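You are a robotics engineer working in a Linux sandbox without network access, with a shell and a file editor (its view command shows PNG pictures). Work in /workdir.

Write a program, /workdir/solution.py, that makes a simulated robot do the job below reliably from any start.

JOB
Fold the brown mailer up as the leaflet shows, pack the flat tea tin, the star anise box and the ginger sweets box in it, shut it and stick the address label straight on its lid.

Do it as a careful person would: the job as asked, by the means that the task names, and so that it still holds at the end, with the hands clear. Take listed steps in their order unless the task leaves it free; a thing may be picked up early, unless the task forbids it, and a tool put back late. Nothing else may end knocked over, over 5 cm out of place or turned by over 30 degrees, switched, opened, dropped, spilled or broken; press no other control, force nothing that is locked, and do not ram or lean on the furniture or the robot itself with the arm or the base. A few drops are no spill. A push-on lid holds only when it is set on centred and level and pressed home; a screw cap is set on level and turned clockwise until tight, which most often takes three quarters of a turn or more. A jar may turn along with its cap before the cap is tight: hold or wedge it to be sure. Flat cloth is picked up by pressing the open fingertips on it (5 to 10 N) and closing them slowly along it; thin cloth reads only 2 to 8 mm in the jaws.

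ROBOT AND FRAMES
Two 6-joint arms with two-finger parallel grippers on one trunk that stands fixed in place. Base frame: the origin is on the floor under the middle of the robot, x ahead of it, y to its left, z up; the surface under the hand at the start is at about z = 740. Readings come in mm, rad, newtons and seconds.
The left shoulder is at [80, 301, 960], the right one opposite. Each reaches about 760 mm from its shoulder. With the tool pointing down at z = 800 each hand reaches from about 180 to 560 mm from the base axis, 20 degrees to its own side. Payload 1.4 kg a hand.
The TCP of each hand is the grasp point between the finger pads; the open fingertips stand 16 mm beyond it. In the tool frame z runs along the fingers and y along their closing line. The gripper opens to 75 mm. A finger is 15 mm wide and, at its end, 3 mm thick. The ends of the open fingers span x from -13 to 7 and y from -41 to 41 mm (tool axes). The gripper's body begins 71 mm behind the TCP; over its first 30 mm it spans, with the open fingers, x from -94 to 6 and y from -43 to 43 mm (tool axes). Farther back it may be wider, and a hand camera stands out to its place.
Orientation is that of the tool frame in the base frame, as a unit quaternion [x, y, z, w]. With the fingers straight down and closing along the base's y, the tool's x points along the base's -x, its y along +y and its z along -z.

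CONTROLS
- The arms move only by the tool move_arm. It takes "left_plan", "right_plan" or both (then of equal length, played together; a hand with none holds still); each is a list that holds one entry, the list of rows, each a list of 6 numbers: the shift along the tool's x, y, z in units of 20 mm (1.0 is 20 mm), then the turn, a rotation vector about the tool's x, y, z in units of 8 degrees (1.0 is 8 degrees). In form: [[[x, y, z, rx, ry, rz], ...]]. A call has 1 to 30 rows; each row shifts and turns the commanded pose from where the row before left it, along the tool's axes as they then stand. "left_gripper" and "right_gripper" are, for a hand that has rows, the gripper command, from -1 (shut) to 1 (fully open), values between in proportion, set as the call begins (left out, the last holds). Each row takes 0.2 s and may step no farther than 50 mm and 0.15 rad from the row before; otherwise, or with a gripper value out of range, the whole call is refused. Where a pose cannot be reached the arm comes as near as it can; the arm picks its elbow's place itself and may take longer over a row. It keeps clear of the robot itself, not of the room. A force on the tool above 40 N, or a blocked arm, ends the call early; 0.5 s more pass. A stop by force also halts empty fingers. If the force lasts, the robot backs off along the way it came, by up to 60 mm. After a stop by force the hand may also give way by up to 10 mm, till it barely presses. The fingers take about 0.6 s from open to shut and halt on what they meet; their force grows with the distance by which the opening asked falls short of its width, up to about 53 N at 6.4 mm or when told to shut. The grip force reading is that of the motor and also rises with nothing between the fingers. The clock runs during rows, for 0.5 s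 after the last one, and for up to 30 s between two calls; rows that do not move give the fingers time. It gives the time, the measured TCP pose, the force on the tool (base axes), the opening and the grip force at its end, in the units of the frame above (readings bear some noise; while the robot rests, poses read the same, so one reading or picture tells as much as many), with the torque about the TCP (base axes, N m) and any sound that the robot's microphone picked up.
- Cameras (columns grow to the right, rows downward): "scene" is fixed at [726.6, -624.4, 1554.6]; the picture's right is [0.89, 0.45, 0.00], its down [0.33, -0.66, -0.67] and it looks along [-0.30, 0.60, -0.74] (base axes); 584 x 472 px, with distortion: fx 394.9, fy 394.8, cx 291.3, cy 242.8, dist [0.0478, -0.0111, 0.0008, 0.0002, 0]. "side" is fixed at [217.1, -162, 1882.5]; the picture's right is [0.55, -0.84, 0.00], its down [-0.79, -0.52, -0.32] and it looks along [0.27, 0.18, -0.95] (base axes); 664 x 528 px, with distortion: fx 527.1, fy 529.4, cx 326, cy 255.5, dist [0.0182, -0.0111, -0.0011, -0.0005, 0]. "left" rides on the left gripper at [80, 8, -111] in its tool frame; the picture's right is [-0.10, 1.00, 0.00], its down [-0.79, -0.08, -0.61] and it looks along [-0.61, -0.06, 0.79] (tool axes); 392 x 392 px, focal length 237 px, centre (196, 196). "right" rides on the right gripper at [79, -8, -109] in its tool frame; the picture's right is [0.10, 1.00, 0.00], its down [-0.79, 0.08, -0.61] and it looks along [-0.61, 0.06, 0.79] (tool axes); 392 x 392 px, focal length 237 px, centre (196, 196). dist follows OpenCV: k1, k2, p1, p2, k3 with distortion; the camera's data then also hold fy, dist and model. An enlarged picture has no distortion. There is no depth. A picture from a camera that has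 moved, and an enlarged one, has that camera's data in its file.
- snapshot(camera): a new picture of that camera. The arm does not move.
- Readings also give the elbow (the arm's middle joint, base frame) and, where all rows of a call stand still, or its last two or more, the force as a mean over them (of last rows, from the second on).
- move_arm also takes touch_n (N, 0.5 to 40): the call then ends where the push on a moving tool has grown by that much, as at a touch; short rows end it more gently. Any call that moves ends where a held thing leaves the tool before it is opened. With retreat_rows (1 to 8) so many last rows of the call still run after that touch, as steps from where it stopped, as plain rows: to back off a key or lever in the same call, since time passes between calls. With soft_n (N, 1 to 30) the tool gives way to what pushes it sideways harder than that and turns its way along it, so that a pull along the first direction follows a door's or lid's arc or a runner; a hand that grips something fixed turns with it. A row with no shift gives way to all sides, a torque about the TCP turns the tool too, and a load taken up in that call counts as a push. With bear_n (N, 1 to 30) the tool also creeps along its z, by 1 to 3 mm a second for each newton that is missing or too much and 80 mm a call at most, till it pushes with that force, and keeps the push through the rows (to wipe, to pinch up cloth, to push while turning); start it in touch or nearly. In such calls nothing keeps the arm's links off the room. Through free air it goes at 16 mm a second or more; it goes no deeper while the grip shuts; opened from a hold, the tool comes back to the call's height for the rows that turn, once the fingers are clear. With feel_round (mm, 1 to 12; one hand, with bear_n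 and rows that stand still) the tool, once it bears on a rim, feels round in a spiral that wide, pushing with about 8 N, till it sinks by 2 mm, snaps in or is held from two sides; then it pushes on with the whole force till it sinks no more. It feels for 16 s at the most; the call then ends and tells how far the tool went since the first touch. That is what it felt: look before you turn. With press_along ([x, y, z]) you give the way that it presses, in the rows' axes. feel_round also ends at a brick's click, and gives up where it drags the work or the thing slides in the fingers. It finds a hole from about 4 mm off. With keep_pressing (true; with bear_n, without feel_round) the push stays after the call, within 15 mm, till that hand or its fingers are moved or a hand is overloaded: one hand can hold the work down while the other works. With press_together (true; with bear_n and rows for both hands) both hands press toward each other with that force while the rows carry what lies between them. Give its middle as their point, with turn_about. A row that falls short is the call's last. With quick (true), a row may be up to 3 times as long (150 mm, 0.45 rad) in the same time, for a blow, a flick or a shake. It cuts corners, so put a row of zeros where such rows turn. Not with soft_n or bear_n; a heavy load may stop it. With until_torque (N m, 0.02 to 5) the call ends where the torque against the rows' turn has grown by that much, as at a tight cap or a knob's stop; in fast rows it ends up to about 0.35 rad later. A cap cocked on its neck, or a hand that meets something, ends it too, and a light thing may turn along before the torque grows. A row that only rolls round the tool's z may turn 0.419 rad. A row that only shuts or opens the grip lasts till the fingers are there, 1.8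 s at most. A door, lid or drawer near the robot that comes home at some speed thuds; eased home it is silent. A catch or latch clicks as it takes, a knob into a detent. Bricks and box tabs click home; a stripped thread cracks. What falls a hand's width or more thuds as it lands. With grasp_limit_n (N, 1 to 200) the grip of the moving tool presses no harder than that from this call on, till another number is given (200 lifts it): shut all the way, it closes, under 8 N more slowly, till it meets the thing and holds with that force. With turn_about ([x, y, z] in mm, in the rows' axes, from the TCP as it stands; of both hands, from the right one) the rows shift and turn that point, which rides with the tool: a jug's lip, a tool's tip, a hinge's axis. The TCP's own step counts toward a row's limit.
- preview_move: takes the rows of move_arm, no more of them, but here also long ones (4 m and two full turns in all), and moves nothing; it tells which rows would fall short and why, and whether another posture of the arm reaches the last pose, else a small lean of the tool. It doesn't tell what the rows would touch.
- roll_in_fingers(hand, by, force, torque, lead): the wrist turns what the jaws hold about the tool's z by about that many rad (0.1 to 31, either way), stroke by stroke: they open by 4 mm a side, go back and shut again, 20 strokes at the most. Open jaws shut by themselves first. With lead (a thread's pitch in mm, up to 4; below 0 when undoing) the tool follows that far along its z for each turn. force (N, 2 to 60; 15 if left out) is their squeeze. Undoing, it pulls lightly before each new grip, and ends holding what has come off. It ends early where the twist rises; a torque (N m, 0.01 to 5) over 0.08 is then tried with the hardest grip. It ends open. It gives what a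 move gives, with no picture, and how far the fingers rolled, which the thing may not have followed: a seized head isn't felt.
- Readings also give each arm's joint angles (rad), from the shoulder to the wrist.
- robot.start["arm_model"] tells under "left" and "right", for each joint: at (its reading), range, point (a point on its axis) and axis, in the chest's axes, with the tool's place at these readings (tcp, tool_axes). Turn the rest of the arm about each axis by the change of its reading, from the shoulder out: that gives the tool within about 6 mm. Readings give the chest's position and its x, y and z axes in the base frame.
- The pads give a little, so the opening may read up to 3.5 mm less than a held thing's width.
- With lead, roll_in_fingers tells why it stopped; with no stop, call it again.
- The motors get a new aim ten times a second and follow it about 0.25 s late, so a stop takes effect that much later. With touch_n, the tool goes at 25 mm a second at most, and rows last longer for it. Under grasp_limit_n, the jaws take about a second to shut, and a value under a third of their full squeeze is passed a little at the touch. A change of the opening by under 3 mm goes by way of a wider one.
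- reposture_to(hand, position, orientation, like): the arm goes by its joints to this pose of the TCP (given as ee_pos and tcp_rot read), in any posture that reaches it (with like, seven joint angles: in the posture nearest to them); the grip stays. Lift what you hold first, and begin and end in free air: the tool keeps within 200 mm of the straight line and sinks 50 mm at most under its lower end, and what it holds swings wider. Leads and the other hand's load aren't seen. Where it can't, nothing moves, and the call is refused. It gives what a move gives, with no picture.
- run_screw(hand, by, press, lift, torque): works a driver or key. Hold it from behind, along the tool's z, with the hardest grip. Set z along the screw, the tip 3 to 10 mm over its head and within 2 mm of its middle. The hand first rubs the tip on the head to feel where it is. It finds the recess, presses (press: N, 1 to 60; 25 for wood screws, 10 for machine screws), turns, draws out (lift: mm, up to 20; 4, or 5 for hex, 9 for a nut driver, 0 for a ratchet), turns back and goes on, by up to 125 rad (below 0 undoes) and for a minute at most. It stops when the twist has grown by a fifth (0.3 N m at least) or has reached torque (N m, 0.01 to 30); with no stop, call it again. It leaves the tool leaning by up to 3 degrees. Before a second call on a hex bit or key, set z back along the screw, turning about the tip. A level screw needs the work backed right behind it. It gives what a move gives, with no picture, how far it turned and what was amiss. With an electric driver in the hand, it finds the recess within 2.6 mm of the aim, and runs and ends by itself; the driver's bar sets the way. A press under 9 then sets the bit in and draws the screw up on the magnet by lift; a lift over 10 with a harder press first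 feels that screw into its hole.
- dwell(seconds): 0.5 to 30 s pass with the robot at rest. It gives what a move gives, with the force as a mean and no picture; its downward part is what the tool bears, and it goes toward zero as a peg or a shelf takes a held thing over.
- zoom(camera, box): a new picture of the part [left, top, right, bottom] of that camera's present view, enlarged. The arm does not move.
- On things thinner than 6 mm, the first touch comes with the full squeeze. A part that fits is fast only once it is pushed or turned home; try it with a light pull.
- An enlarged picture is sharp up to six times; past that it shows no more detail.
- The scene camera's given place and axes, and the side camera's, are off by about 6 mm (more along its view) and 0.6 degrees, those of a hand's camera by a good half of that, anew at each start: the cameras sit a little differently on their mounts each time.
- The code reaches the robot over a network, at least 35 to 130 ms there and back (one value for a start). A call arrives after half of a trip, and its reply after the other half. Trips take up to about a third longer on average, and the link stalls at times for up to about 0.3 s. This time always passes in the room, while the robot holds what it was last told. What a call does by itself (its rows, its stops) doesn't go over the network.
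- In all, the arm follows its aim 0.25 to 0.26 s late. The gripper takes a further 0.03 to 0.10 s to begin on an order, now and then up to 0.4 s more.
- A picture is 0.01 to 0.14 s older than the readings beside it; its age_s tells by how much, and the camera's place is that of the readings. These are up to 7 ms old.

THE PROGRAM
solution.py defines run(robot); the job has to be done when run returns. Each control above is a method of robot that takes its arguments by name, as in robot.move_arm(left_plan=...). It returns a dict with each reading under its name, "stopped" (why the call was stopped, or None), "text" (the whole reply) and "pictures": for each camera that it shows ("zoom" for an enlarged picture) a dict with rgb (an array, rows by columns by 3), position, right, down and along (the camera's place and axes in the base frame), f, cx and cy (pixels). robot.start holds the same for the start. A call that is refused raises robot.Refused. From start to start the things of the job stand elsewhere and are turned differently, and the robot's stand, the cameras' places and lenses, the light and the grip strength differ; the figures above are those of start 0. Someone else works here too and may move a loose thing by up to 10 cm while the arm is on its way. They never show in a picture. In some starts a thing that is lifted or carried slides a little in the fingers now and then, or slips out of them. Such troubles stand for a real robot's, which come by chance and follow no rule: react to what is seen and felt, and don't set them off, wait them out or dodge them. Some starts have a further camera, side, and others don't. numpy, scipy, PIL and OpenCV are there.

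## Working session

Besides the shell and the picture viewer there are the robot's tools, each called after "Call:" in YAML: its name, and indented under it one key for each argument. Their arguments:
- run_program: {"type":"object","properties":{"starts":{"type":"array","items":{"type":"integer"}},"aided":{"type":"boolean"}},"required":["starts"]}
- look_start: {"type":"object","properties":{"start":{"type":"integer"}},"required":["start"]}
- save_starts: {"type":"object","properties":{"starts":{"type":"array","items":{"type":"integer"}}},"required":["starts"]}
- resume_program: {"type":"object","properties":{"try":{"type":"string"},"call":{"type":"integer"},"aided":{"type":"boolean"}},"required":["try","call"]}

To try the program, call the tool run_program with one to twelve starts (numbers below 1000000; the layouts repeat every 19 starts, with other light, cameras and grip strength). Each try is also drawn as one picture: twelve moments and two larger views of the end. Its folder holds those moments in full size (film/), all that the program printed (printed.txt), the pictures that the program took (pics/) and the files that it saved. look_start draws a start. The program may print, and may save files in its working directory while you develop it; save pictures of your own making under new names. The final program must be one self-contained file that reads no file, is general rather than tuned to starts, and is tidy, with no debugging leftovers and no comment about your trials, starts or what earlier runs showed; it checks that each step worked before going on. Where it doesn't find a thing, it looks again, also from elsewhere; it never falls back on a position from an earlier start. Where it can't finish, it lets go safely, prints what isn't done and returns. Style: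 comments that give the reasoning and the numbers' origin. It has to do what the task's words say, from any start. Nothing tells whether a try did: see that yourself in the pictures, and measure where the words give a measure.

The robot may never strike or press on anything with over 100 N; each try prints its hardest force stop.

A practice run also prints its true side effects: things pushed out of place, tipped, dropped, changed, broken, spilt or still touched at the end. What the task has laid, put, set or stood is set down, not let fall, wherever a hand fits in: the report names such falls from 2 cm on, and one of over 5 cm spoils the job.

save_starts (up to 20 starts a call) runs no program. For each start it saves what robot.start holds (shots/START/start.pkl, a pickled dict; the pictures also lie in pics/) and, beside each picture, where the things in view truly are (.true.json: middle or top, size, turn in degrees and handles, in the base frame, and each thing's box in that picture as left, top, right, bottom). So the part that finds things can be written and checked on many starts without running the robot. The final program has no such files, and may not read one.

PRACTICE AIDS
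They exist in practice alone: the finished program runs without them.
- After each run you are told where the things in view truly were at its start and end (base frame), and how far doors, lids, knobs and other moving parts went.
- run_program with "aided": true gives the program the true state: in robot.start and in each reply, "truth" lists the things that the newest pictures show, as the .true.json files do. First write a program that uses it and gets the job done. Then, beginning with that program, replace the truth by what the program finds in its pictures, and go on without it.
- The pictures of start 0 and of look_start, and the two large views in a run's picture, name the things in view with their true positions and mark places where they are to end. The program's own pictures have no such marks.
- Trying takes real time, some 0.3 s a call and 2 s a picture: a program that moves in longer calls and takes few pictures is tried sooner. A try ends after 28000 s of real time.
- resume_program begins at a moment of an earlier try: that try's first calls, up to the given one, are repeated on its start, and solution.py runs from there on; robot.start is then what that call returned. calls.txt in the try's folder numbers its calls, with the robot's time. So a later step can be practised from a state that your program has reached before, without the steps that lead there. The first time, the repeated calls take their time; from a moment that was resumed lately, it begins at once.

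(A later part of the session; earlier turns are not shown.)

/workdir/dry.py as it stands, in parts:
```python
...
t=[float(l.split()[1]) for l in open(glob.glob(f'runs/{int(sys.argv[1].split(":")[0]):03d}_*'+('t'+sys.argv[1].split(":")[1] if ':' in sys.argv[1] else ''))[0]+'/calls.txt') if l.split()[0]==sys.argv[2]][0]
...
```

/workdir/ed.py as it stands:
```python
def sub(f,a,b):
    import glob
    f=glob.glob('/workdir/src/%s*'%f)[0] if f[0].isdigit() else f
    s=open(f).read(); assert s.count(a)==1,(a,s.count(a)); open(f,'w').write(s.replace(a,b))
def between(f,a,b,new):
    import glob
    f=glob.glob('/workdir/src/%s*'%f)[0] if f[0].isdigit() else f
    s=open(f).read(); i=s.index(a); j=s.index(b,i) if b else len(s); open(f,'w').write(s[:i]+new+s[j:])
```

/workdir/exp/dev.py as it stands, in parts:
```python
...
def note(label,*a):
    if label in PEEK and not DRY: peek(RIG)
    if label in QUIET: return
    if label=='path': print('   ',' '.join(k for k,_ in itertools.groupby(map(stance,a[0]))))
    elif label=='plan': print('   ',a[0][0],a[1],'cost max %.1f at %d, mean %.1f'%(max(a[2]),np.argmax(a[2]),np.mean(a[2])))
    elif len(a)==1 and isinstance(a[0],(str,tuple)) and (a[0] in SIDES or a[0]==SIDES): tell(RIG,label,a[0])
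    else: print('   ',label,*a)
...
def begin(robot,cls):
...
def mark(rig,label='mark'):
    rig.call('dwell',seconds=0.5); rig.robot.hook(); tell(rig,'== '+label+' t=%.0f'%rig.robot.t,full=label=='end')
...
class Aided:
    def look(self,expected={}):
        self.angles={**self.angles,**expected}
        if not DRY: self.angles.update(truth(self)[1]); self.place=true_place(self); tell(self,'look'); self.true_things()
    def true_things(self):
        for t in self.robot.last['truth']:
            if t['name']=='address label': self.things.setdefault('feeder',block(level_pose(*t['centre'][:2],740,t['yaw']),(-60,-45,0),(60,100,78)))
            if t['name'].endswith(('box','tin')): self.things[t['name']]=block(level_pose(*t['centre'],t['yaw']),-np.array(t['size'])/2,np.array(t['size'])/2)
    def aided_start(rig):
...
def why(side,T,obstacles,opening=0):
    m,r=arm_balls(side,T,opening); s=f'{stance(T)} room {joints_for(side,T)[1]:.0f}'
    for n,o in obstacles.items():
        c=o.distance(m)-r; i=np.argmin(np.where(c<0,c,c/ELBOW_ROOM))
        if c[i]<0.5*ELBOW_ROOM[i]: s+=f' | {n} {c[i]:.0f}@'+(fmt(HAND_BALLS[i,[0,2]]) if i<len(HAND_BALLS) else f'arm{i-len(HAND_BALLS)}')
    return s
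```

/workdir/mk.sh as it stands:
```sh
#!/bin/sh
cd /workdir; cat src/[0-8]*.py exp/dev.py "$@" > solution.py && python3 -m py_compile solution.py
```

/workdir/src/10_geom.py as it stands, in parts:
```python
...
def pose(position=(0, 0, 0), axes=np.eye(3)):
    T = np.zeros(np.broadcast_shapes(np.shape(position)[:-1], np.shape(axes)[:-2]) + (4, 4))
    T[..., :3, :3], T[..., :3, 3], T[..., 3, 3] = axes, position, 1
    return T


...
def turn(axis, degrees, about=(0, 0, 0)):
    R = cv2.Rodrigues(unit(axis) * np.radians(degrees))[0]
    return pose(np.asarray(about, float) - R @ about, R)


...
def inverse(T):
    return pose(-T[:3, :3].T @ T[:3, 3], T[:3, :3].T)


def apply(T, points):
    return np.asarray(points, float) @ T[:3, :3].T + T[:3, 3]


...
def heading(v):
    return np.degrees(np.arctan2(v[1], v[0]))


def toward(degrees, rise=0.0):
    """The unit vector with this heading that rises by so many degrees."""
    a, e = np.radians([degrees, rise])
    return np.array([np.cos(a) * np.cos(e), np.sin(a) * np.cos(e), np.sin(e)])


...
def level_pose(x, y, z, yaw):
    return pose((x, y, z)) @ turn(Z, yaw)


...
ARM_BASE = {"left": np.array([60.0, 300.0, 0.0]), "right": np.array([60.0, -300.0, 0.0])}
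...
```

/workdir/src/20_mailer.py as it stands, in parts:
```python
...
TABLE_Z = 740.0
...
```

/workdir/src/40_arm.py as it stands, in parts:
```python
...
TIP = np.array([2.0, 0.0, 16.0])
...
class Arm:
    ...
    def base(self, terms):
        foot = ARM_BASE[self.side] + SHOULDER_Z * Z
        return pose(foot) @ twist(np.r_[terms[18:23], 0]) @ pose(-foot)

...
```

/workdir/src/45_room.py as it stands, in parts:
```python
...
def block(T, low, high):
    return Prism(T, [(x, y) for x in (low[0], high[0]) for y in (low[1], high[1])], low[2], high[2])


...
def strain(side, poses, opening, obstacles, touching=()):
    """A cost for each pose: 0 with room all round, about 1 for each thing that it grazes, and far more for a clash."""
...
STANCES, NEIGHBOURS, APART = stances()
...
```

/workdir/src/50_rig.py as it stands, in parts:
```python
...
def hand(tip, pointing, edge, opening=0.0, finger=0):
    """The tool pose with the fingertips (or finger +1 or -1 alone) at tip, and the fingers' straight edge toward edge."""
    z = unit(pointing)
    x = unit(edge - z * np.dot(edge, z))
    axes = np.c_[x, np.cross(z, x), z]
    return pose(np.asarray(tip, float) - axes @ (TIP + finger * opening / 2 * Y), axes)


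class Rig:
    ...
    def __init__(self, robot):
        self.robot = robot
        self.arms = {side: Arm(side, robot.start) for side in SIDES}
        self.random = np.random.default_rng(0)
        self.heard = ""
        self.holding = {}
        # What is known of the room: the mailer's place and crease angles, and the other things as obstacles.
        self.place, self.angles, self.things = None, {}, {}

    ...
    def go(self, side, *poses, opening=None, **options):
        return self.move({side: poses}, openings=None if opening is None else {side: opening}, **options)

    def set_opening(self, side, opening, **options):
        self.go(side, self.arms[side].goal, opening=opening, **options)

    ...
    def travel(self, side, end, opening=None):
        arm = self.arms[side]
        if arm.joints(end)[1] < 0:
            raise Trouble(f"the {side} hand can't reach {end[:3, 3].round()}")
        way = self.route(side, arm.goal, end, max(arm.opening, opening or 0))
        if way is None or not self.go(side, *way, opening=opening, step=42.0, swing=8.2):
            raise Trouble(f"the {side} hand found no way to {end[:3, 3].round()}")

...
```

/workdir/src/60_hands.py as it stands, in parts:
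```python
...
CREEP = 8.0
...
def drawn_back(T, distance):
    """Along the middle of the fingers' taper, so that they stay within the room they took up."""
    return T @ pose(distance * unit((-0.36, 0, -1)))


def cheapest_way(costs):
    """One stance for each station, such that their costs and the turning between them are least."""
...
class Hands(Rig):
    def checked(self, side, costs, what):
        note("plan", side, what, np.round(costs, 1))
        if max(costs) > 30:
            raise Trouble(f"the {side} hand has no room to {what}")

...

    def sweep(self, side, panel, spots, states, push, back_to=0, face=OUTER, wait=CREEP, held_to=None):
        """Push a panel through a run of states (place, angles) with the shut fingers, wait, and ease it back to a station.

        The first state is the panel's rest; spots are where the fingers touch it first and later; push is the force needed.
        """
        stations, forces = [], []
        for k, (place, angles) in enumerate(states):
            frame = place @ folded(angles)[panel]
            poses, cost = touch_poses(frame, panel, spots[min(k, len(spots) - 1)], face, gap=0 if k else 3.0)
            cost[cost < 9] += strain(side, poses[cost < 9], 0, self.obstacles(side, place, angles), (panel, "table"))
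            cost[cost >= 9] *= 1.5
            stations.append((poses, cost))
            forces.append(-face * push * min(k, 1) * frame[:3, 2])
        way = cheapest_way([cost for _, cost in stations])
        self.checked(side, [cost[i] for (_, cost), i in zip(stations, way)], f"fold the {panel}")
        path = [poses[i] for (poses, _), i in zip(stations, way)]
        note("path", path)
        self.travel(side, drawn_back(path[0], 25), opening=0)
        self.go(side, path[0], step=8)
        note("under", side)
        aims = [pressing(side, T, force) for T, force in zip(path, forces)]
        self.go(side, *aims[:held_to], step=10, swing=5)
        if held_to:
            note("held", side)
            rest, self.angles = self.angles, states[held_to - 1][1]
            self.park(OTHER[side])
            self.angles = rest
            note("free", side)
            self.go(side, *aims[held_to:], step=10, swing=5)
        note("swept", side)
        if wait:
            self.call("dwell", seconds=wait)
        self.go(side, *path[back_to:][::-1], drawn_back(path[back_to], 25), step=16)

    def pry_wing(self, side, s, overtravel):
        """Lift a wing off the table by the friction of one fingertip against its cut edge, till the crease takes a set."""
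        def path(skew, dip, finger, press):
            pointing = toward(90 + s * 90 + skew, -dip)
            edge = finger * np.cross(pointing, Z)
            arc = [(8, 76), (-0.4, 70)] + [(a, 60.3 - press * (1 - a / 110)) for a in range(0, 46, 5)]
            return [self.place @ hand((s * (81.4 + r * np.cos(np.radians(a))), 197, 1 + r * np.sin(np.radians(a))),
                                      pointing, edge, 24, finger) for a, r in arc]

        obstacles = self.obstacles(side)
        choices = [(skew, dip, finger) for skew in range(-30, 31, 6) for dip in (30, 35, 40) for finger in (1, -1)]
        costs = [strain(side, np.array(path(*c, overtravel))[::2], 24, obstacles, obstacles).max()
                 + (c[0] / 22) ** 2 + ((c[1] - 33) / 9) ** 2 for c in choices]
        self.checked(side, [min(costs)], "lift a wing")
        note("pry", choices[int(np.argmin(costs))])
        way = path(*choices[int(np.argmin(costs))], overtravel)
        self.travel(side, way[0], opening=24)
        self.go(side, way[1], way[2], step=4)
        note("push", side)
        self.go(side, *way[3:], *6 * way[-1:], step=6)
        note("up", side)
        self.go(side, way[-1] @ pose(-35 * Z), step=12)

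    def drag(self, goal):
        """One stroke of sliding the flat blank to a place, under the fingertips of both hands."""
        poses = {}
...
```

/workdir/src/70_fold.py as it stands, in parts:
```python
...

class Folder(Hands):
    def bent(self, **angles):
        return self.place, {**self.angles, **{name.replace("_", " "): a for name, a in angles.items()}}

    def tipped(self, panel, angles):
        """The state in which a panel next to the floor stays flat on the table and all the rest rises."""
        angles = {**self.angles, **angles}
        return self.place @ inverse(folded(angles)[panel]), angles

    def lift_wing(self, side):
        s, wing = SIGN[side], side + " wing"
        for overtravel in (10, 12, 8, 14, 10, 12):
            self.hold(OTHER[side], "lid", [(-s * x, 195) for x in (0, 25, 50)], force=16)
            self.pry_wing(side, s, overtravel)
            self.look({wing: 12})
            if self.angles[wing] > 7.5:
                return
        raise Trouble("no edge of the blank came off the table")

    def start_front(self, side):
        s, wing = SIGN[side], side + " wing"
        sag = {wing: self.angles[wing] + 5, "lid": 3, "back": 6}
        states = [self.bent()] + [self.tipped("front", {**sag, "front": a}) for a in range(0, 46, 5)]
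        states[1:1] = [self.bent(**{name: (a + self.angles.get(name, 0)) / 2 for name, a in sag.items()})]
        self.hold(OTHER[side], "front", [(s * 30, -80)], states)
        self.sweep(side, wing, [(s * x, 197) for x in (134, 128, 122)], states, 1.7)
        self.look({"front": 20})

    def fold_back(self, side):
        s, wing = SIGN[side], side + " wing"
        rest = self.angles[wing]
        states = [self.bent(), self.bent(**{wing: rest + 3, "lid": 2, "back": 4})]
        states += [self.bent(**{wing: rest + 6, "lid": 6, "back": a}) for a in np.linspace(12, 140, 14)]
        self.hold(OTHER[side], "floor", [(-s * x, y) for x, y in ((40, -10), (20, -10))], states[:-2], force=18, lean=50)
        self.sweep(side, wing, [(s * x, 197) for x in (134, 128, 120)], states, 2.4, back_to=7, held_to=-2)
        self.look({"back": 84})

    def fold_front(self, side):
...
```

Call:
resume_program:
  try: "runs/019_start5"
  call: 69
  aided: true

```text
start 5: the program crashed; ended at 281 s after 36 calls; force stops 0; side effects: parcel is still touched; picture: runs/020_start5/film.png
truly, at the start (base frame, mm): brown mailer middle [351.0, 77.0, 741.0], turned -101.0 degrees; flat tea tin middle [357.0, 367.0, 748.0], turned 117.0 degrees; brown mailer inside top [355.0, 76.0, 743.0], turned -101.0 degrees; star anise box middle [500.0, 462.0, 748.0], turned 99.0 degrees; ginger sweets box middle [573.0, 297.0, 748.0], turned -51.0 degrees; address label middle [387.0, -320.0, 815.0], turned -79.0 degrees; brown mailer right front ear middle [238.0, -20.0, 741.0], turned to -0.0 degrees (shut 90.0, open 0.0); brown mailer left inner wall middle [390.0, 276.0, 741.0], turned to 0.0 degrees (shut 90.0, open 0.0); brown mailer right outer wall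 middle [327.0, -49.0, 741.0], turned to -0.0 degrees (shut 90.0, open 0.0); brown mailer right wall top middle [319.0, -86.0, 741.0], turned to 0.0 degrees (shut 90.0, open 0.0); brown mailer left wall top middle [383.0, 239.0, 741.0], turned to 0.0 degrees (shut 90.0, open 0.0); brown mailer front wall middle [259.0, 94.0, 741.0], turned to 0.0 degrees (shut 90.0, open 0.0); brown mailer right inner wall middle [312.0, -123.0, 741.0], turned to 0.0 degrees (shut 90.0, open 0.0); brown mailer left outer wall middle [375.0, 202.0, 741.0], turned to -0.0 degrees (shut 90.0, open 0.0); brown mailer left front ear middle [283.0, 208.0, 741.0], turned to -0.0 degrees (shut 90.0, open 0.0); brown mailer right back ear middle [419.0, -55.0, 741.0], turned to 0.0 degrees (shut 90.0, open 0.0)
truly, at the end (base frame, mm): brown mailer middle [391.0, 30.0, 741.0], turned -88.0 degrees; flat tea tin middle [357.0, 367.0, 748.0], turned 117.0 degrees; brown mailer inside top [395.0, 30.0, 743.0], turned -88.0 degrees; star anise box middle [500.0, 462.0, 748.0], turned 99.0 degrees; ginger sweets box middle [569.0, 272.0, 748.0], turned -56.0 degrees; address label middle [387.0, -320.0, 815.0], turned -79.0 degrees; brown mailer front wall middle [298.0, 27.0, 741.0], turned to 0.0 degrees (shut 90.0, open 0.0); brown mailer right outer wall middle [395.0, -98.0, 741.0], turned to 0.0 degrees (shut 90.0, open 0.0); brown mailer right front ear middle [303.0, -90.0, 741.0], turned to 0.0 degrees (shut 90.0, open 0.0); brown mailer back wall middle [485.0, 32.0, 741.0], turned to 0.0 degrees (shut 90.0, open 0.0); brown mailer right wall top middle [397.0, -136.0, 742.0], turned to 0.3 degrees (shut 90.0, open 0.0); brown mailer right back ear middle [487.0, -84.0, 742.0], turned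 to 0.0 degrees (shut 90.0, open 0.0); brown mailer left back ear middle [480.0, 149.0, 742.0], turned to 0.1 degrees (shut 90.0, open 0.0); brown mailer left lid wing middle [574.0, 143.0, 745.0], turned to 8.5 degrees (shut 90.0, open 0.0); brown mailer right inner wall middle [398.0, -173.0, 742.0], turned to -0.0 degrees (shut 90.0, open 0.0); brown mailer left outer wall middle [387.0, 157.0, 741.0], turned to 0.0 degrees (shut 90.0, open 0.0)
truly, parts that move: brown mailer right front ear turns from 90 (shut) to 0 (open) degrees: -0 at the start, -0 to -0 on the way, 0 at the end; brown mailer left inner wall turns from 90 (shut) to 0 (open) degrees: 0 at the start, -0.1 to 0 on the way, -0.1 at the end; brown mailer right outer wall turns from 90 (shut) to 0 (open) degrees: -0 at the start, -0.1 to -0 on the way, 0 at the end; brown mailer right wall top turns from 90 (shut) to 0 (open) degrees: 0 at the start, 0 to 0.4 on the way, 0.3 at the end; brown mailer left wall top turns from 90 (shut) to 0 (open) degrees: 0 at the start, 0 to 1.1 on the way, 0.9 at the end; brown mailer front wall turns from 90 (shut) to 0 (open) degrees: 0 at the start, 0 to 0 on the way, 0 at the end; brown mailer right inner wall turns from 90 (shut) to 0 (open) degrees: 0 at the start, 0 to 0 on the way, -0 at the end; brown mailer left outer wall turns from 90 (shut) to 0 (open) degrees: -0 at the start, -0 to -0 on the way, 0 at the end
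    r hold the lid down cost max 0.0 at 0, mean 0.0
    l lift a wing cost max 0.6 at 0, mean 0.6
    pry (12, 35, 1)
#73 push: box 392,29,742 y-88 |l tip -132,198,13 err -7,0,3 F -8,8,3 op 23.9
#74 up: Lwing=30 |l tip -123,199,44 err -10,0,-6 F -8,4,1 op 24.2
#75 look: Lwing=10
#76 == wing t=178:
    r hold the front down cost max 0.1 at 0, mean 0.1
    l fold the left wing cost max 13.6 at 0, mean 1.8
    -69/10/105 -78/32/105 -72/21/105 -69/10/90 -69/10/75 -69/10/60 -86/21/45
#81 under: |l tip -141,205,40 err -6,8,33 F -8,1,21
#84 swept: Lwing=8 |l tip -122,103,199 err -1,-1,1 F -1,5,-2
#87 look:
#88 == front started t=219:
    r hold the floor down cost max 2.0 at 0, mean 2.0
    l fold the left wing cost max 14.5 at 0, mean 1.3
    -72/21/105 -78/32/105 -72/21/105 -69/10/105 -69/10/90 -86/21/75 -86/21/60 -94/32/45
#93 under: |l tip -139,203,26 err -4,6,22 F -6,4,13
#95 held: |l tip -120,-25,113 err 0,-1,2 F -1,3,-1
#98 free: |l tip -121,-25,113 err 0,-1,2 F -0,1,-1
#100 swept: |l tip -121,-57,78 err -0,-0,3 F 0,0,1
#102 look:
#103 == back t=273:
    r hold the floor down cost max 0.9 at 0, mean 0.9
    l fold the front cost max 124.5 at 0, mean 21.7
Traceback (most recent call last):
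  File "solution.py", line 1051, in run
    rig.fold_front('left'); mark(rig,'end')
    ~~~~~~~~~~~~~~^^^^^^^^
  File "solution.py", line 917, in fold_front
    self.sweep(side, "front", [(s * 35, -118), (s * 35, -114)], states, 6, back_to, wait=CREEP * (end > 120))
    ~~~~~~~~~~^^^^^^^^^^^^^^^^^^^^^^^^^^^^^^^^^^^^^^^^^^^^^^^^^^^^^^^^^^^^^^^^^^^^^^^^^^^^^^^^^^^^^^^^^^^^^^^
  File "solution.py", line 799, in sweep
    self.checked(side, [cost[i] for (_, cost), i in zip(stations, way)], f"fold the {panel}")
    ~~~~~~~~~~~~^^^^^^^^^^^^^^^^^^^^^^^^^^^^^^^^^^^^^^^^^^^^^^^^^^^^^^^^^^^^^^^^^^^^^^^^^^^^^
  File "solution.py", line 750, in checked
    raise Trouble(f"the {side} hand has no room to {what}")
<run_path>.Trouble: the left hand has no room to fold the front
```

```bash
cd /workdir && cat > src/65_goods.py <<'E'


# ---------------------------------------------------------------- the goods

GOODS = {"star anise box": np.array([46.0, 75.0, 16.0]), "ginger sweets box": np.array([48.0, 80.0, 16.0]),
         "flat tea tin": np.array([52.0, 85.0, 17.0])}


def good_prism(name, T):
    """A good's frame lies under the middle of its base, with y along its length."""
    return block(T, GOODS[name] * (-0.5, -0.5, 0), GOODS[name] * (0.5, 0.5, 1))


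def good_grasp(tilt, cant=0.0, along=0.0):
    """Across the width, leaning by tilt toward the camera's side, the lowest fingertip corner 2.5 mm over the base."""
    height = 2.5 + 5 * abs(np.sin(np.radians(tilt))) + 33 * abs(np.sin(np.radians(cant)))
    return pose((0, along, height)) @ turn(Y, cant) @ hand((0, 0, 0), toward(90, tilt - 90), -Y)


class Packer(Hands):
    def set_aside(self, name, spots):
        side, wide = "left", GOODS[name][0] + 18
        self.things.pop(name, None)
        obstacles = self.obstacles(side)
        grasps = [good_grasp(tilt, cant) for tilt in (-15, 0, 15, 30, 45) for cant in (0, -5, 5)]
        grasps += [turn(Z, 180) @ G for G in grasps]
        costs = strain(side, self.goods[name] @ np.array(grasps), wide, obstacles, ["table"]) + np.tile((0, 1, 1), 10)
        self.checked(side, [costs.min()], "grasp the " + name)
        G = grasps[costs.argmin()]
        goals = np.array([level_pose(*spot, TABLE_Z, heading(spot - ARM_BASE[side][:2]) + yaw) for spot in spots for yaw in (90, -90)])
        goal = goals[strain(side, goals @ G, 75, obstacles, ["table"]).argmin()]
        T = self.goods[name] @ G
        self.travel(side, pose(35 * Z) @ T, opening=wide)
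        self.go(side, T, step=10)
        self.set_opening(side, 0, grasp_limit_n=25)
        note("gripped", side)
        self.go(side, pose(35 * Z) @ T, step=12)
        self.travel(side, pose(35 * Z) @ goal @ G)
        self.go(side, pose(-Z) @ goal @ G, step=10)
        self.set_opening(side, wide, grasp_limit_n=200)
        self.go(side, pose(35 * Z) @ goal @ G)
        self.goods[name] = goal
        self.things[name] = good_prism(name, goal)
E
python3 - <<'E'
from ed import *
sub('70','class Folder(Hands)','class Folder(Packer)')
sub('50','self.place, self.angles, self.things = None, {}, {}','self.place, self.angles, self.things, self.goods = None, {}, {}, {}')
sub('exp/dev.py',"self.things[t['name']]=block(level_pose(*t['centre'],t['yaw']),-np.array(t['size'])/2,np.array(t['size'])/2)","self.goods[t['name']]=T=level_pose(*t['centre'][:2],t['foot_top_z'][0],t['yaw']); self.things[t['name']]=good_prism(t['name'],T)")
sub('60',"wait=CREEP, held_to=None):","wait=CREEP, held_to=None, start=None):")
between('60','''        way = cheapest_way([cost''','''        note("under", side)''','''        if start is not None:
            stations[0] = np.tile(start, (len(STANCES), 1, 1)), 30 * np.sum((STANCES - start[:3, :3]) ** 2, (1, 2))
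        way = cheapest_way([cost for _, cost in stations])
        self.checked(side, [cost[i] for (_, cost), i in zip(stations, way)], f"fold the {panel}")
        path = [poses[i] for (poses, _), i in zip(stations, way)]
        note("path", path, side, states, [cost[i] for (_, cost), i in zip(stations, way)])
        if start is None:
            self.travel(side, drawn_back(path[0], 25), opening=0)
        self.go(side, path[0], step=8)
''')
sub('60','''        self.go(side, *path[back_to:][::-1], drawn_back(path[back_to], 25), step=16)
''','''        stays = start is not None and not back_to
        self.go(side, *path[back_to:][::-1], drawn_back(path[back_to], 0 if stays else 25), step=16)
''')
sub('60','''        self.go(side, way[-1] @ pose(-35 * Z), step=12)
''','''        self.go(side, way[-1] @ pose(-35 * Z), step=12)
        axes = way[0][:3, :3]
        return [pose(apply(self.place, (s * x, 197, z)) - axes @ TIP, axes) for x, z in ((160, 15), (152, 2.2), (132, 2.2))]
''')
sub('70','self.pry_wing(side, s, overtravel)','way_in, before = self.pry_wing(side, s, overtravel), self.place')
sub('70','''> 7.5:
                return''','''> 7.5:
                self.go(side, *(self.place @ inverse(before) @ way_in), opening=0, step=7)
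                return''')
sub('70',"states, 1.7)","states, 1.7, start=self.arms[side].goal)")
sub('70',"held_to=-2)","held_to=-2,\n                   start=self.arms[side].goal)")
sub('exp/dev.py',"""itertools.groupby(map(stance,a[0]))))
""","""itertools.groupby(map(stance,a[0]))),*([] if max(a[3])<3 else ['WHY',why(a[1],a[0][np.argmax(a[3])],RIG.obstacles(a[1],*a[2][np.argmax(a[3])]))]))
""")
sub('exp/dev.py',"""    elif label=='plan': print(""","""    elif label=='plan':
        if max(a[2])>1.5: print(""")
E
cat > exp/a.py <<'E'
class J(Aided,Folder): pass
def run(robot):
    rig=begin(robot,J); PEEK.add('swept'); rig.true_things()
    rig.set_aside('ginger sweets box',[np.array([420,560])]); rig.look(); mark(rig,'aside')
    rig.lift_wing('left'); mark(rig,'wing')
    rig.start_front('left'); mark(rig,'front started')
    rig.fold_back('left'); mark(rig,'back')
    rig.fold_front('left'); mark(rig,'end')
E
./mk.sh exp/a.py; python3 dry.py 19 69
```

```text
    pry (12, 35, 1)
    -76/35/90 -78/32/90 -72/21/90 -69/10/75 -69/10/60 -86/21/45
    r hold the floor down cost max 2.6 at 0, mean 2.6
    -76/35/90 -78/32/90 -72/21/90 -72/21/75 -72/21/60 -86/21/45
    r hold the floor down cost max 5.6 at 0, mean 5.6
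    l fold the front cost max 14.8 at 0, mean 2.4
    0/54/-105 0/66/-90 -23/54/-105 -36/43/-105 WHY 0/54/-105 room 43 | table 0@4,14 | slab -30@80,-111 | front 1@-19,-6
    r hold the floor down cost max 5.0 at 0, mean 5.0
    -36/43/-135 -47/32/-150
dry ok: 54 calls, 156 s, cpu 15
```

```bash
cd /workdir && ls && wc -l src/*.py exp/*.py && cat exp/a.py && cat mk.sh
```

```text
__pycache__
dry.py
ed.py
exp
lib.py
mk.sh
mont.py
old
pics
runs
shots
solution.py
src
start0
state
tr.py
v
zs.sh
    8 src/00_head.py
  118 src/10_geom.py
   70 src/20_mailer.py
   85 src/30_vision.py
  105 src/40_arm.py
  113 src/45_room.py
  199 src/50_rig.py
  174 src/60_hands.py
   43 src/65_goods.py
   54 src/70_fold.py
    8 exp/a.py
   31 exp/base0.py
  127 exp/dev.py
   13 exp/e1.py
   28 exp/e2.py
    2 exp/e3.py
   26 exp/e4.py
   21 exp/e5.py
 1225 total
class J(Aided,Folder): pass
def run(robot):
    rig=begin(robot,J); PEEK.add('swept'); rig.true_things()
    rig.set_aside('ginger sweets box',[np.array([420,560])]); rig.look(); mark(rig,'aside')
    rig.lift_wing('left'); mark(rig,'wing')
    rig.start_front('left'); mark(rig,'front started')
    rig.fold_back('left'); mark(rig,'back')
    rig.fold_front('left'); mark(rig,'end')
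#!/bin/sh
cd /workdir; cat src/[0-8]*.py exp/dev.py "$@" > solution.py && python3 -m py_compile solution.py
```

```bash
cd /workdir && cat src/00*.py src/10*.py src/20*.py src/30*.py
```

```text
import cv2
import numpy as np
from scipy import ndimage
from scipy.optimize import least_squares
from scipy.spatial import cKDTree
from scipy.spatial.transform import Rotation

X, Y, Z = np.eye(3)


# ---------------------------------------------------------------- poses (4 x 4 matrices, mm and degrees)

def unit(v):
    v = np.asarray(v, float)
    return v / np.linalg.norm(v)


def pose(position=(0, 0, 0), axes=np.eye(3)):
    T = np.zeros(np.broadcast_shapes(np.shape(position)[:-1], np.shape(axes)[:-2]) + (4, 4))
    T[..., :3, :3], T[..., :3, 3], T[..., 3, 3] = axes, position, 1
    return T


def spin(k, angles):
    """Rotations about the k-th axis by an array of angles (rad)."""
    R = np.zeros(np.shape(angles) + (3, 3))
    i, j = (k + 1) % 3, (k + 2) % 3
    R[..., k, k], R[..., i, i], R[..., j, i] = 1, np.cos(angles), np.sin(angles)
    R[..., j, j], R[..., i, j] = R[..., i, i], -R[..., j, i]
    return R


def turn(axis, degrees, about=(0, 0, 0)):
    R = cv2.Rodrigues(unit(axis) * np.radians(degrees))[0]
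    return pose(np.asarray(about, float) - R @ about, R)


def twist(v):
    """The pose of a shift v[:3] (mm) and a rotation vector v[3:] (rad)."""
    return pose(v[:3], cv2.Rodrigues(np.array(v[3:6], float))[0])


def inverse(T):
    return pose(-T[:3, :3].T @ T[:3, 3], T[:3, :3].T)


def apply(T, points):
    return np.asarray(points, float) @ T[:3, :3].T + T[:3, 3]


def rotvec(R):
    return Rotation.from_matrix(R[:3, :3]).as_rotvec()


def heading(v):
    return np.degrees(np.arctan2(v[1], v[0]))


def toward(degrees, rise=0.0):
    """The unit vector with this heading that rises by so many degrees."""
    a, e = np.radians([degrees, rise])
    return np.array([np.cos(a) * np.cos(e), np.sin(a) * np.cos(e), np.sin(e)])


def wrap(degrees, period=360):
    return (degrees + period / 2) % period - period / 2


def level_pose(x, y, z, yaw):
    return pose((x, y, z)) @ turn(Z, yaw)


def blend(A, B, t):
    D = inverse(A) @ B
    return A @ twist(t * np.r_[D[:3, 3], rotvec(D)])


def gap(A, B):
    """How far apart two poses are: mm, degrees."""
    D = inverse(A) @ B
    return np.linalg.norm(D[:3, 3]), np.degrees(np.linalg.norm(rotvec(D)))


# ---------------------------------------------------------------- the arm's linkage
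# Lengths and ranges are those of robot.start["arm_model"]. The angles here are: swing about z, three
# pitches, the wrist's lean and its roll; the left and the right arm read them with mirrored signs.

UPPER_ARM, FOREARM, WRIST_LINK, ELBOW_CRANK = 264.0, 252.23, 74.0, 0.2402
WRIST_TO_TCP = np.array([44.0, 0.0, 166.3])
SHOULDER_OUT, SHOULDER_Z = 20.0, 960.0
ARM_BASE = {"left": np.array([60.0, 300.0, 0.0]), "right": np.array([60.0, -300.0, 0.0])}
JOINT_LOW = np.array([-2.58, -1.536, 0.035, -1.536, -1.536, -2.059])
JOINT_HIGH = np.array([2.58, 2.059, 3.054, 1.536, 1.536, 2.059])
STRAIGHT_DOWN = np.diag([-1.0, 1.0, -1.0])


def linkage(side, q):
    """The tool's pose, and a point and the axis of each joint, for one set of joint angles or many."""
    swung = spin(2, q[..., 0])
    upper = swung @ spin(1, q[..., 1])
    fore = upper @ spin(1, q[..., 2] - ELBOW_CRANK)
    pitched = fore @ spin(1, q[..., 3] + ELBOW_CRANK - np.pi)
    R = pitched @ spin(0, q[..., 4]) @ spin(2, q[..., 5]) @ STRAIGHT_DOWN
    links = [SHOULDER_Z * swung[..., 2], SHOULDER_OUT * swung[..., 0], UPPER_ARM * upper[..., 2],
             FOREARM * fore[..., 2], -WRIST_LINK * pitched[..., 2], 0 * R[..., 2]]
    points = ARM_BASE[side] + np.cumsum(np.stack(links, -2), -2)
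    axes = np.stack([swung[..., 2]] + 3 * [swung[..., 1]] + [pitched[..., 0], -R[..., 2]], -2)
    return pose(points[..., 5, :] + R @ WRIST_TO_TCP, R), points, axes


def joints_for(side, T):
    """The joint angles for tool poses, and the least room (degrees) that a joint has left; below 0 it is out of reach."""
    x, y, z = np.moveaxis(T[..., :3, 3] - T[..., :3, :3] @ WRIST_TO_TCP - ARM_BASE[side], -1, 0)
    swing = np.arctan2(y, x)
    M = spin(2, -swing) @ T[..., :3, :3] @ STRAIGHT_DOWN
    pitch, roll = np.arctan2(M[..., 0, 2], M[..., 2, 2]), np.arctan2(M[..., 1, 0], M[..., 1, 1])
    lean = -np.arcsin(np.clip(M[..., 1, 2], -1, 1))
    r = np.hypot(x, y) - SHOULDER_OUT + WRIST_LINK * np.sin(pitch)
    h = z - SHOULDER_Z + WRIST_LINK * np.cos(pitch)
    cosine = (r * r + h * h - UPPER_ARM ** 2 - FOREARM ** 2) / (2 * UPPER_ARM * FOREARM)
    bend = np.arccos(np.clip(cosine, -1, 1))
    shoulder = np.pi / 2 - np.arctan2(h, r) - np.arctan2(FOREARM * np.sin(bend), UPPER_ARM + FOREARM * np.cos(bend))
    elbow = bend + ELBOW_CRANK
    q = np.stack([swing, shoulder, elbow, pitch + np.pi - shoulder - elbow, lean, roll], -1)
    stretch = bend - 0.15 - 3 * np.maximum(cosine - 1, 0)
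    return q, np.degrees(np.minimum(np.minimum(q - JOINT_LOW, JOINT_HIGH - q).min(-1), stretch))


# ---------------------------------------------------------------- the mailer
# Its frame: the origin lies on the table under the middle of the floor panel, x runs to the right wall,
# y to the back wall. Outlines and creases are measured on an enlarged picture of the flat blank.

TABLE_Z = 740.0
CARD = 2.8


def both_halves(half):
    return half + [(-x, y) for x, y in half[::-1] if x]


def cut_blank():
    """Each panel by name: its parent, a point on its crease, the crease's axis and its outline."""
    panels = {
        "floor": (None, None, None, both_halves([(93.3, -59.1), (93.3, 59.1)])),
        "front": ("floor", (0, -59.1), -X, both_halves(
            [(0, -117), (5.5, -118.5), (9.5, -122.5), (11, -127.9), (90.5, -127.9), (90.5, -59.1)])),
        "back": ("floor", (0, 59.1), X, both_halves([(90.5, 59.1), (90.5, 128.3)])),
        "lid": ("back", (0, 128.3), X, both_halves([(82.7, 128.3), (82.7, 242.8)])),
        "flap": ("lid", (0, 242.8), X, both_halves(
            [(77.3, 242.8), (77.3, 283.5), (75.6, 291.9), (70.9, 299.1), (63.7, 303.8), (55.3, 305.5)])),
    }
    ear = [(90.5, 62.3), (141, 62.3), (144.5, 65.7), (144.5, 110.2), (120, 123.9), (90.5, 126)]
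    for s, side in ((1, "right"), (-1, "left")):
        for name, parent, crease, outline in (
                ("front ear", "front", 90.0, [(x, -y) for x, y in ear[::-1]]),
                ("back ear", "back", 90.0, ear),
                ("wall", "floor", 93.3, [(93.3, -60.5), (162.5, -60.5), (162.5, 60.5), (93.3, 60.5)]),
                ("rim", side + " wall", 162.5, [(162.5, -56.5), (169.1, -56.3), (169.1, 56.3), (162.5, 56.5)]),
                ("liner", side + " rim", 169.1, [(169.1, -56.3), (235.7, -53.7), (235.7, 53.7), (169.1, 56.3)]),
                ("wing", "lid", 81.4, [(82.7, 130.6), (92, 132), (102, 136), (112, 142.5), (121.5, 151.5),
                                       (131, 163), (141.7, 179.5), (141.7, 215.3), (82.7, 236.3)])):
            panels[side + " " + name] = (parent, (s * crease, 0), -s * Y, [(s * x, y) for x, y in outline[::s]])
    return panels


PANELS = cut_blank()


def folded(angles):
    """For each panel the move from its place in the flat blank to its place at these crease angles."""
    moves = {"floor": np.eye(4)}
    for name, (parent, crease, axis, _) in PANELS.items():
        if parent:
            moves[name] = moves[parent] @ turn(axis, angles.get(name, 0.0), (*crease, CARD / 2))
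    return moves


def cut_edges(spacing=4.0):
    """Points along the flat blank's cut edge, on its upper face, and their outward normals."""
    outlines = [np.array(p[3], np.float32) for p in PANELS.values()]
    points, normals = [], []
    for outline in outlines:
        for a, b in zip(outline, np.roll(outline, -1, 0)):
            n = int(round(np.linalg.norm(b - a) / spacing))
            outward = unit([b[1] - a[1], a[0] - b[0]])
            for t in (np.arange(n) + 0.5) / max(n, 1):
                p = a + t * (b - a)
                if all(cv2.pointPolygonTest(o, tuple(p + d * outward), False) < 0 for o in outlines for d in (1, 8)):
                    points.append((*p, CARD))
                    normals.append((*outward, 0))
    points, normals = np.array(points), np.array(normals)
    at_tab = (abs(points[:, 0]) > 235) & (abs(abs(points[:, 1]) - 31) < 14)
    return points[~at_tab], normals[~at_tab]


BLANK_EDGE = cut_edges()


# ---------------------------------------------------------------- pictures

class View:
    """A picture without lens distortion, and the pose of its camera (x right, y down, z ahead)."""

    def __init__(self, picture):
        self.K = np.array([[picture["f"], 0, picture["cx"] - 0.5],
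                           [0, picture.get("fy", picture["f"]), picture["cy"] - 0.5], [0, 0, 1.0]])
        self.rgb = np.asarray(picture["rgb"], np.float32)
        if picture.get("dist") is not None:
            self.rgb = cv2.undistort(self.rgb, self.K, np.array(picture["dist"], float))
        axes = np.c_[picture["right"], picture["down"], picture["along"]]
        self.given = pose(picture["position"], Rotation.from_matrix(axes).as_matrix())
        self.camera = self.given

    def project(self, points, camera=None):
        local = apply(inverse(self.camera if camera is None else camera), points)
        return (local / np.maximum(local[..., 2:], 1.0))[..., :2] * np.diag(self.K)[:2] + self.K[:2, 2]

    def rays(self, pixels):
        pixels = np.asarray(pixels, float)
        local = np.concatenate([(pixels - self.K[:2, 2]) / np.diag(self.K)[:2], np.ones_like(pixels[..., :1])], -1)
        return local @ self.camera[:3, :3].T

    def on_level(self, pixels, z):
        rays = self.rays(pixels)
        return self.camera[:3, 3] + rays * (z - self.camera[2, 3]) / rays[..., 2:]

    def sample(self, pixels):
        """The colours at a 2-D array of pixels; black outside the picture."""
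        return cv2.remap(self.rgb, np.clip(pixels, -9, 9999).astype(np.float32), None, cv2.INTER_LINEAR)


def warmth(rgb):
    """Red over blue as a logarithm: about 0.55 on the card and -0.3 on the table, in light and in shadow."""
    return np.log((rgb[..., 0] + 4) / (rgb[..., 2] + 4))


def card_on_table(view, points, normals, camera, reach):
    """Seek the step from card to table across each model edge point, up to reach pixels off.

    Returns the pixels found, the edges' normals in the picture and which of them are clear steps.
    """
    at = view.project(points, camera)
    along = view.project(points + np.cross(Z, normals), camera) - at
    across = np.c_[along[:, 1], -along[:, 0]] / (np.linalg.norm(along, axis=1, keepdims=True) + 1e-9)
    across *= np.sign(np.sum(across * (view.project(points + normals, camera) - at), 1, keepdims=True))
    pad = 10
    offsets = np.arange(-2 * reach - pad, 2 * reach + pad + 1) * 0.5
    rgb = view.sample(at[:, None] + across[:, None] * offsets[:, None])
    warm = warmth(ndimage.uniform_filter1d(rgb, 3, axis=1))
    inner, outer = warm[:, :-2 * pad], warm[:, 2 * pad:]
    # Red less most of blue is near zero both on the table and on the card's dark cut face.
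    brown = rgb[..., 0] - 0.8 * rgb[..., 2]
    fall = -ndimage.gaussian_filter1d(brown, 1.5, axis=1, order=1)
    score = np.where((inner > 0.22) & (outer < 0.05) & (inner - outer > 0.45), fall[:, pad:-pad], 0)
    best = pad + np.argmax(score * (1 - 0.3 * abs(offsets[pad:-pad]) / reach), 1)
    a, b, c = (fall[np.arange(len(at)), best + k] for k in (-1, 0, 1))
    found = (score.max(1) > 1) & (b >= a) & (b >= c)
    shift = offsets[best] + 0.25 * (c - a) / np.maximum(2 * b - a - c, 1e-6)
    return at + across * np.where(found, shift, 0)[:, None], across, found


def camera_from_blank(view, camera, reaches):
    """Refine a camera's pose in the flat blank's frame. Returns it with its information matrix, or None."""
    points, normals = BLANK_EDGE
    for reach in reaches:
        pixels, across, found = card_on_table(view, points, normals, camera, reach)
        if found.sum() < 60:
            return None

        def misfit(v):
            off = np.sum((view.project(points[found], camera @ twist(v)) - pixels[found]) * across[found], 1)
            return np.r_[off, 0.02 * reach * v * [1, 1, 1, 100, 100, 100]]

        fit = least_squares(misfit, np.zeros(6), loss="cauchy", f_scale=reach / 5, x_scale=[1, 1, 1, .005, .005, .005])
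        camera = camera @ twist(fit.x)
    close = abs(fit.fun[:-6]) < 0.3 * reaches[-1]
    if close.sum() < max(80, 0.8 * len(close)):
        return None
    # Neighbouring edge points err alike, so each counts as good to half a pixel only.
    jacobian = fit.jac[:-6][close] / 0.5
    return camera, jacobian.T @ jacobian
```

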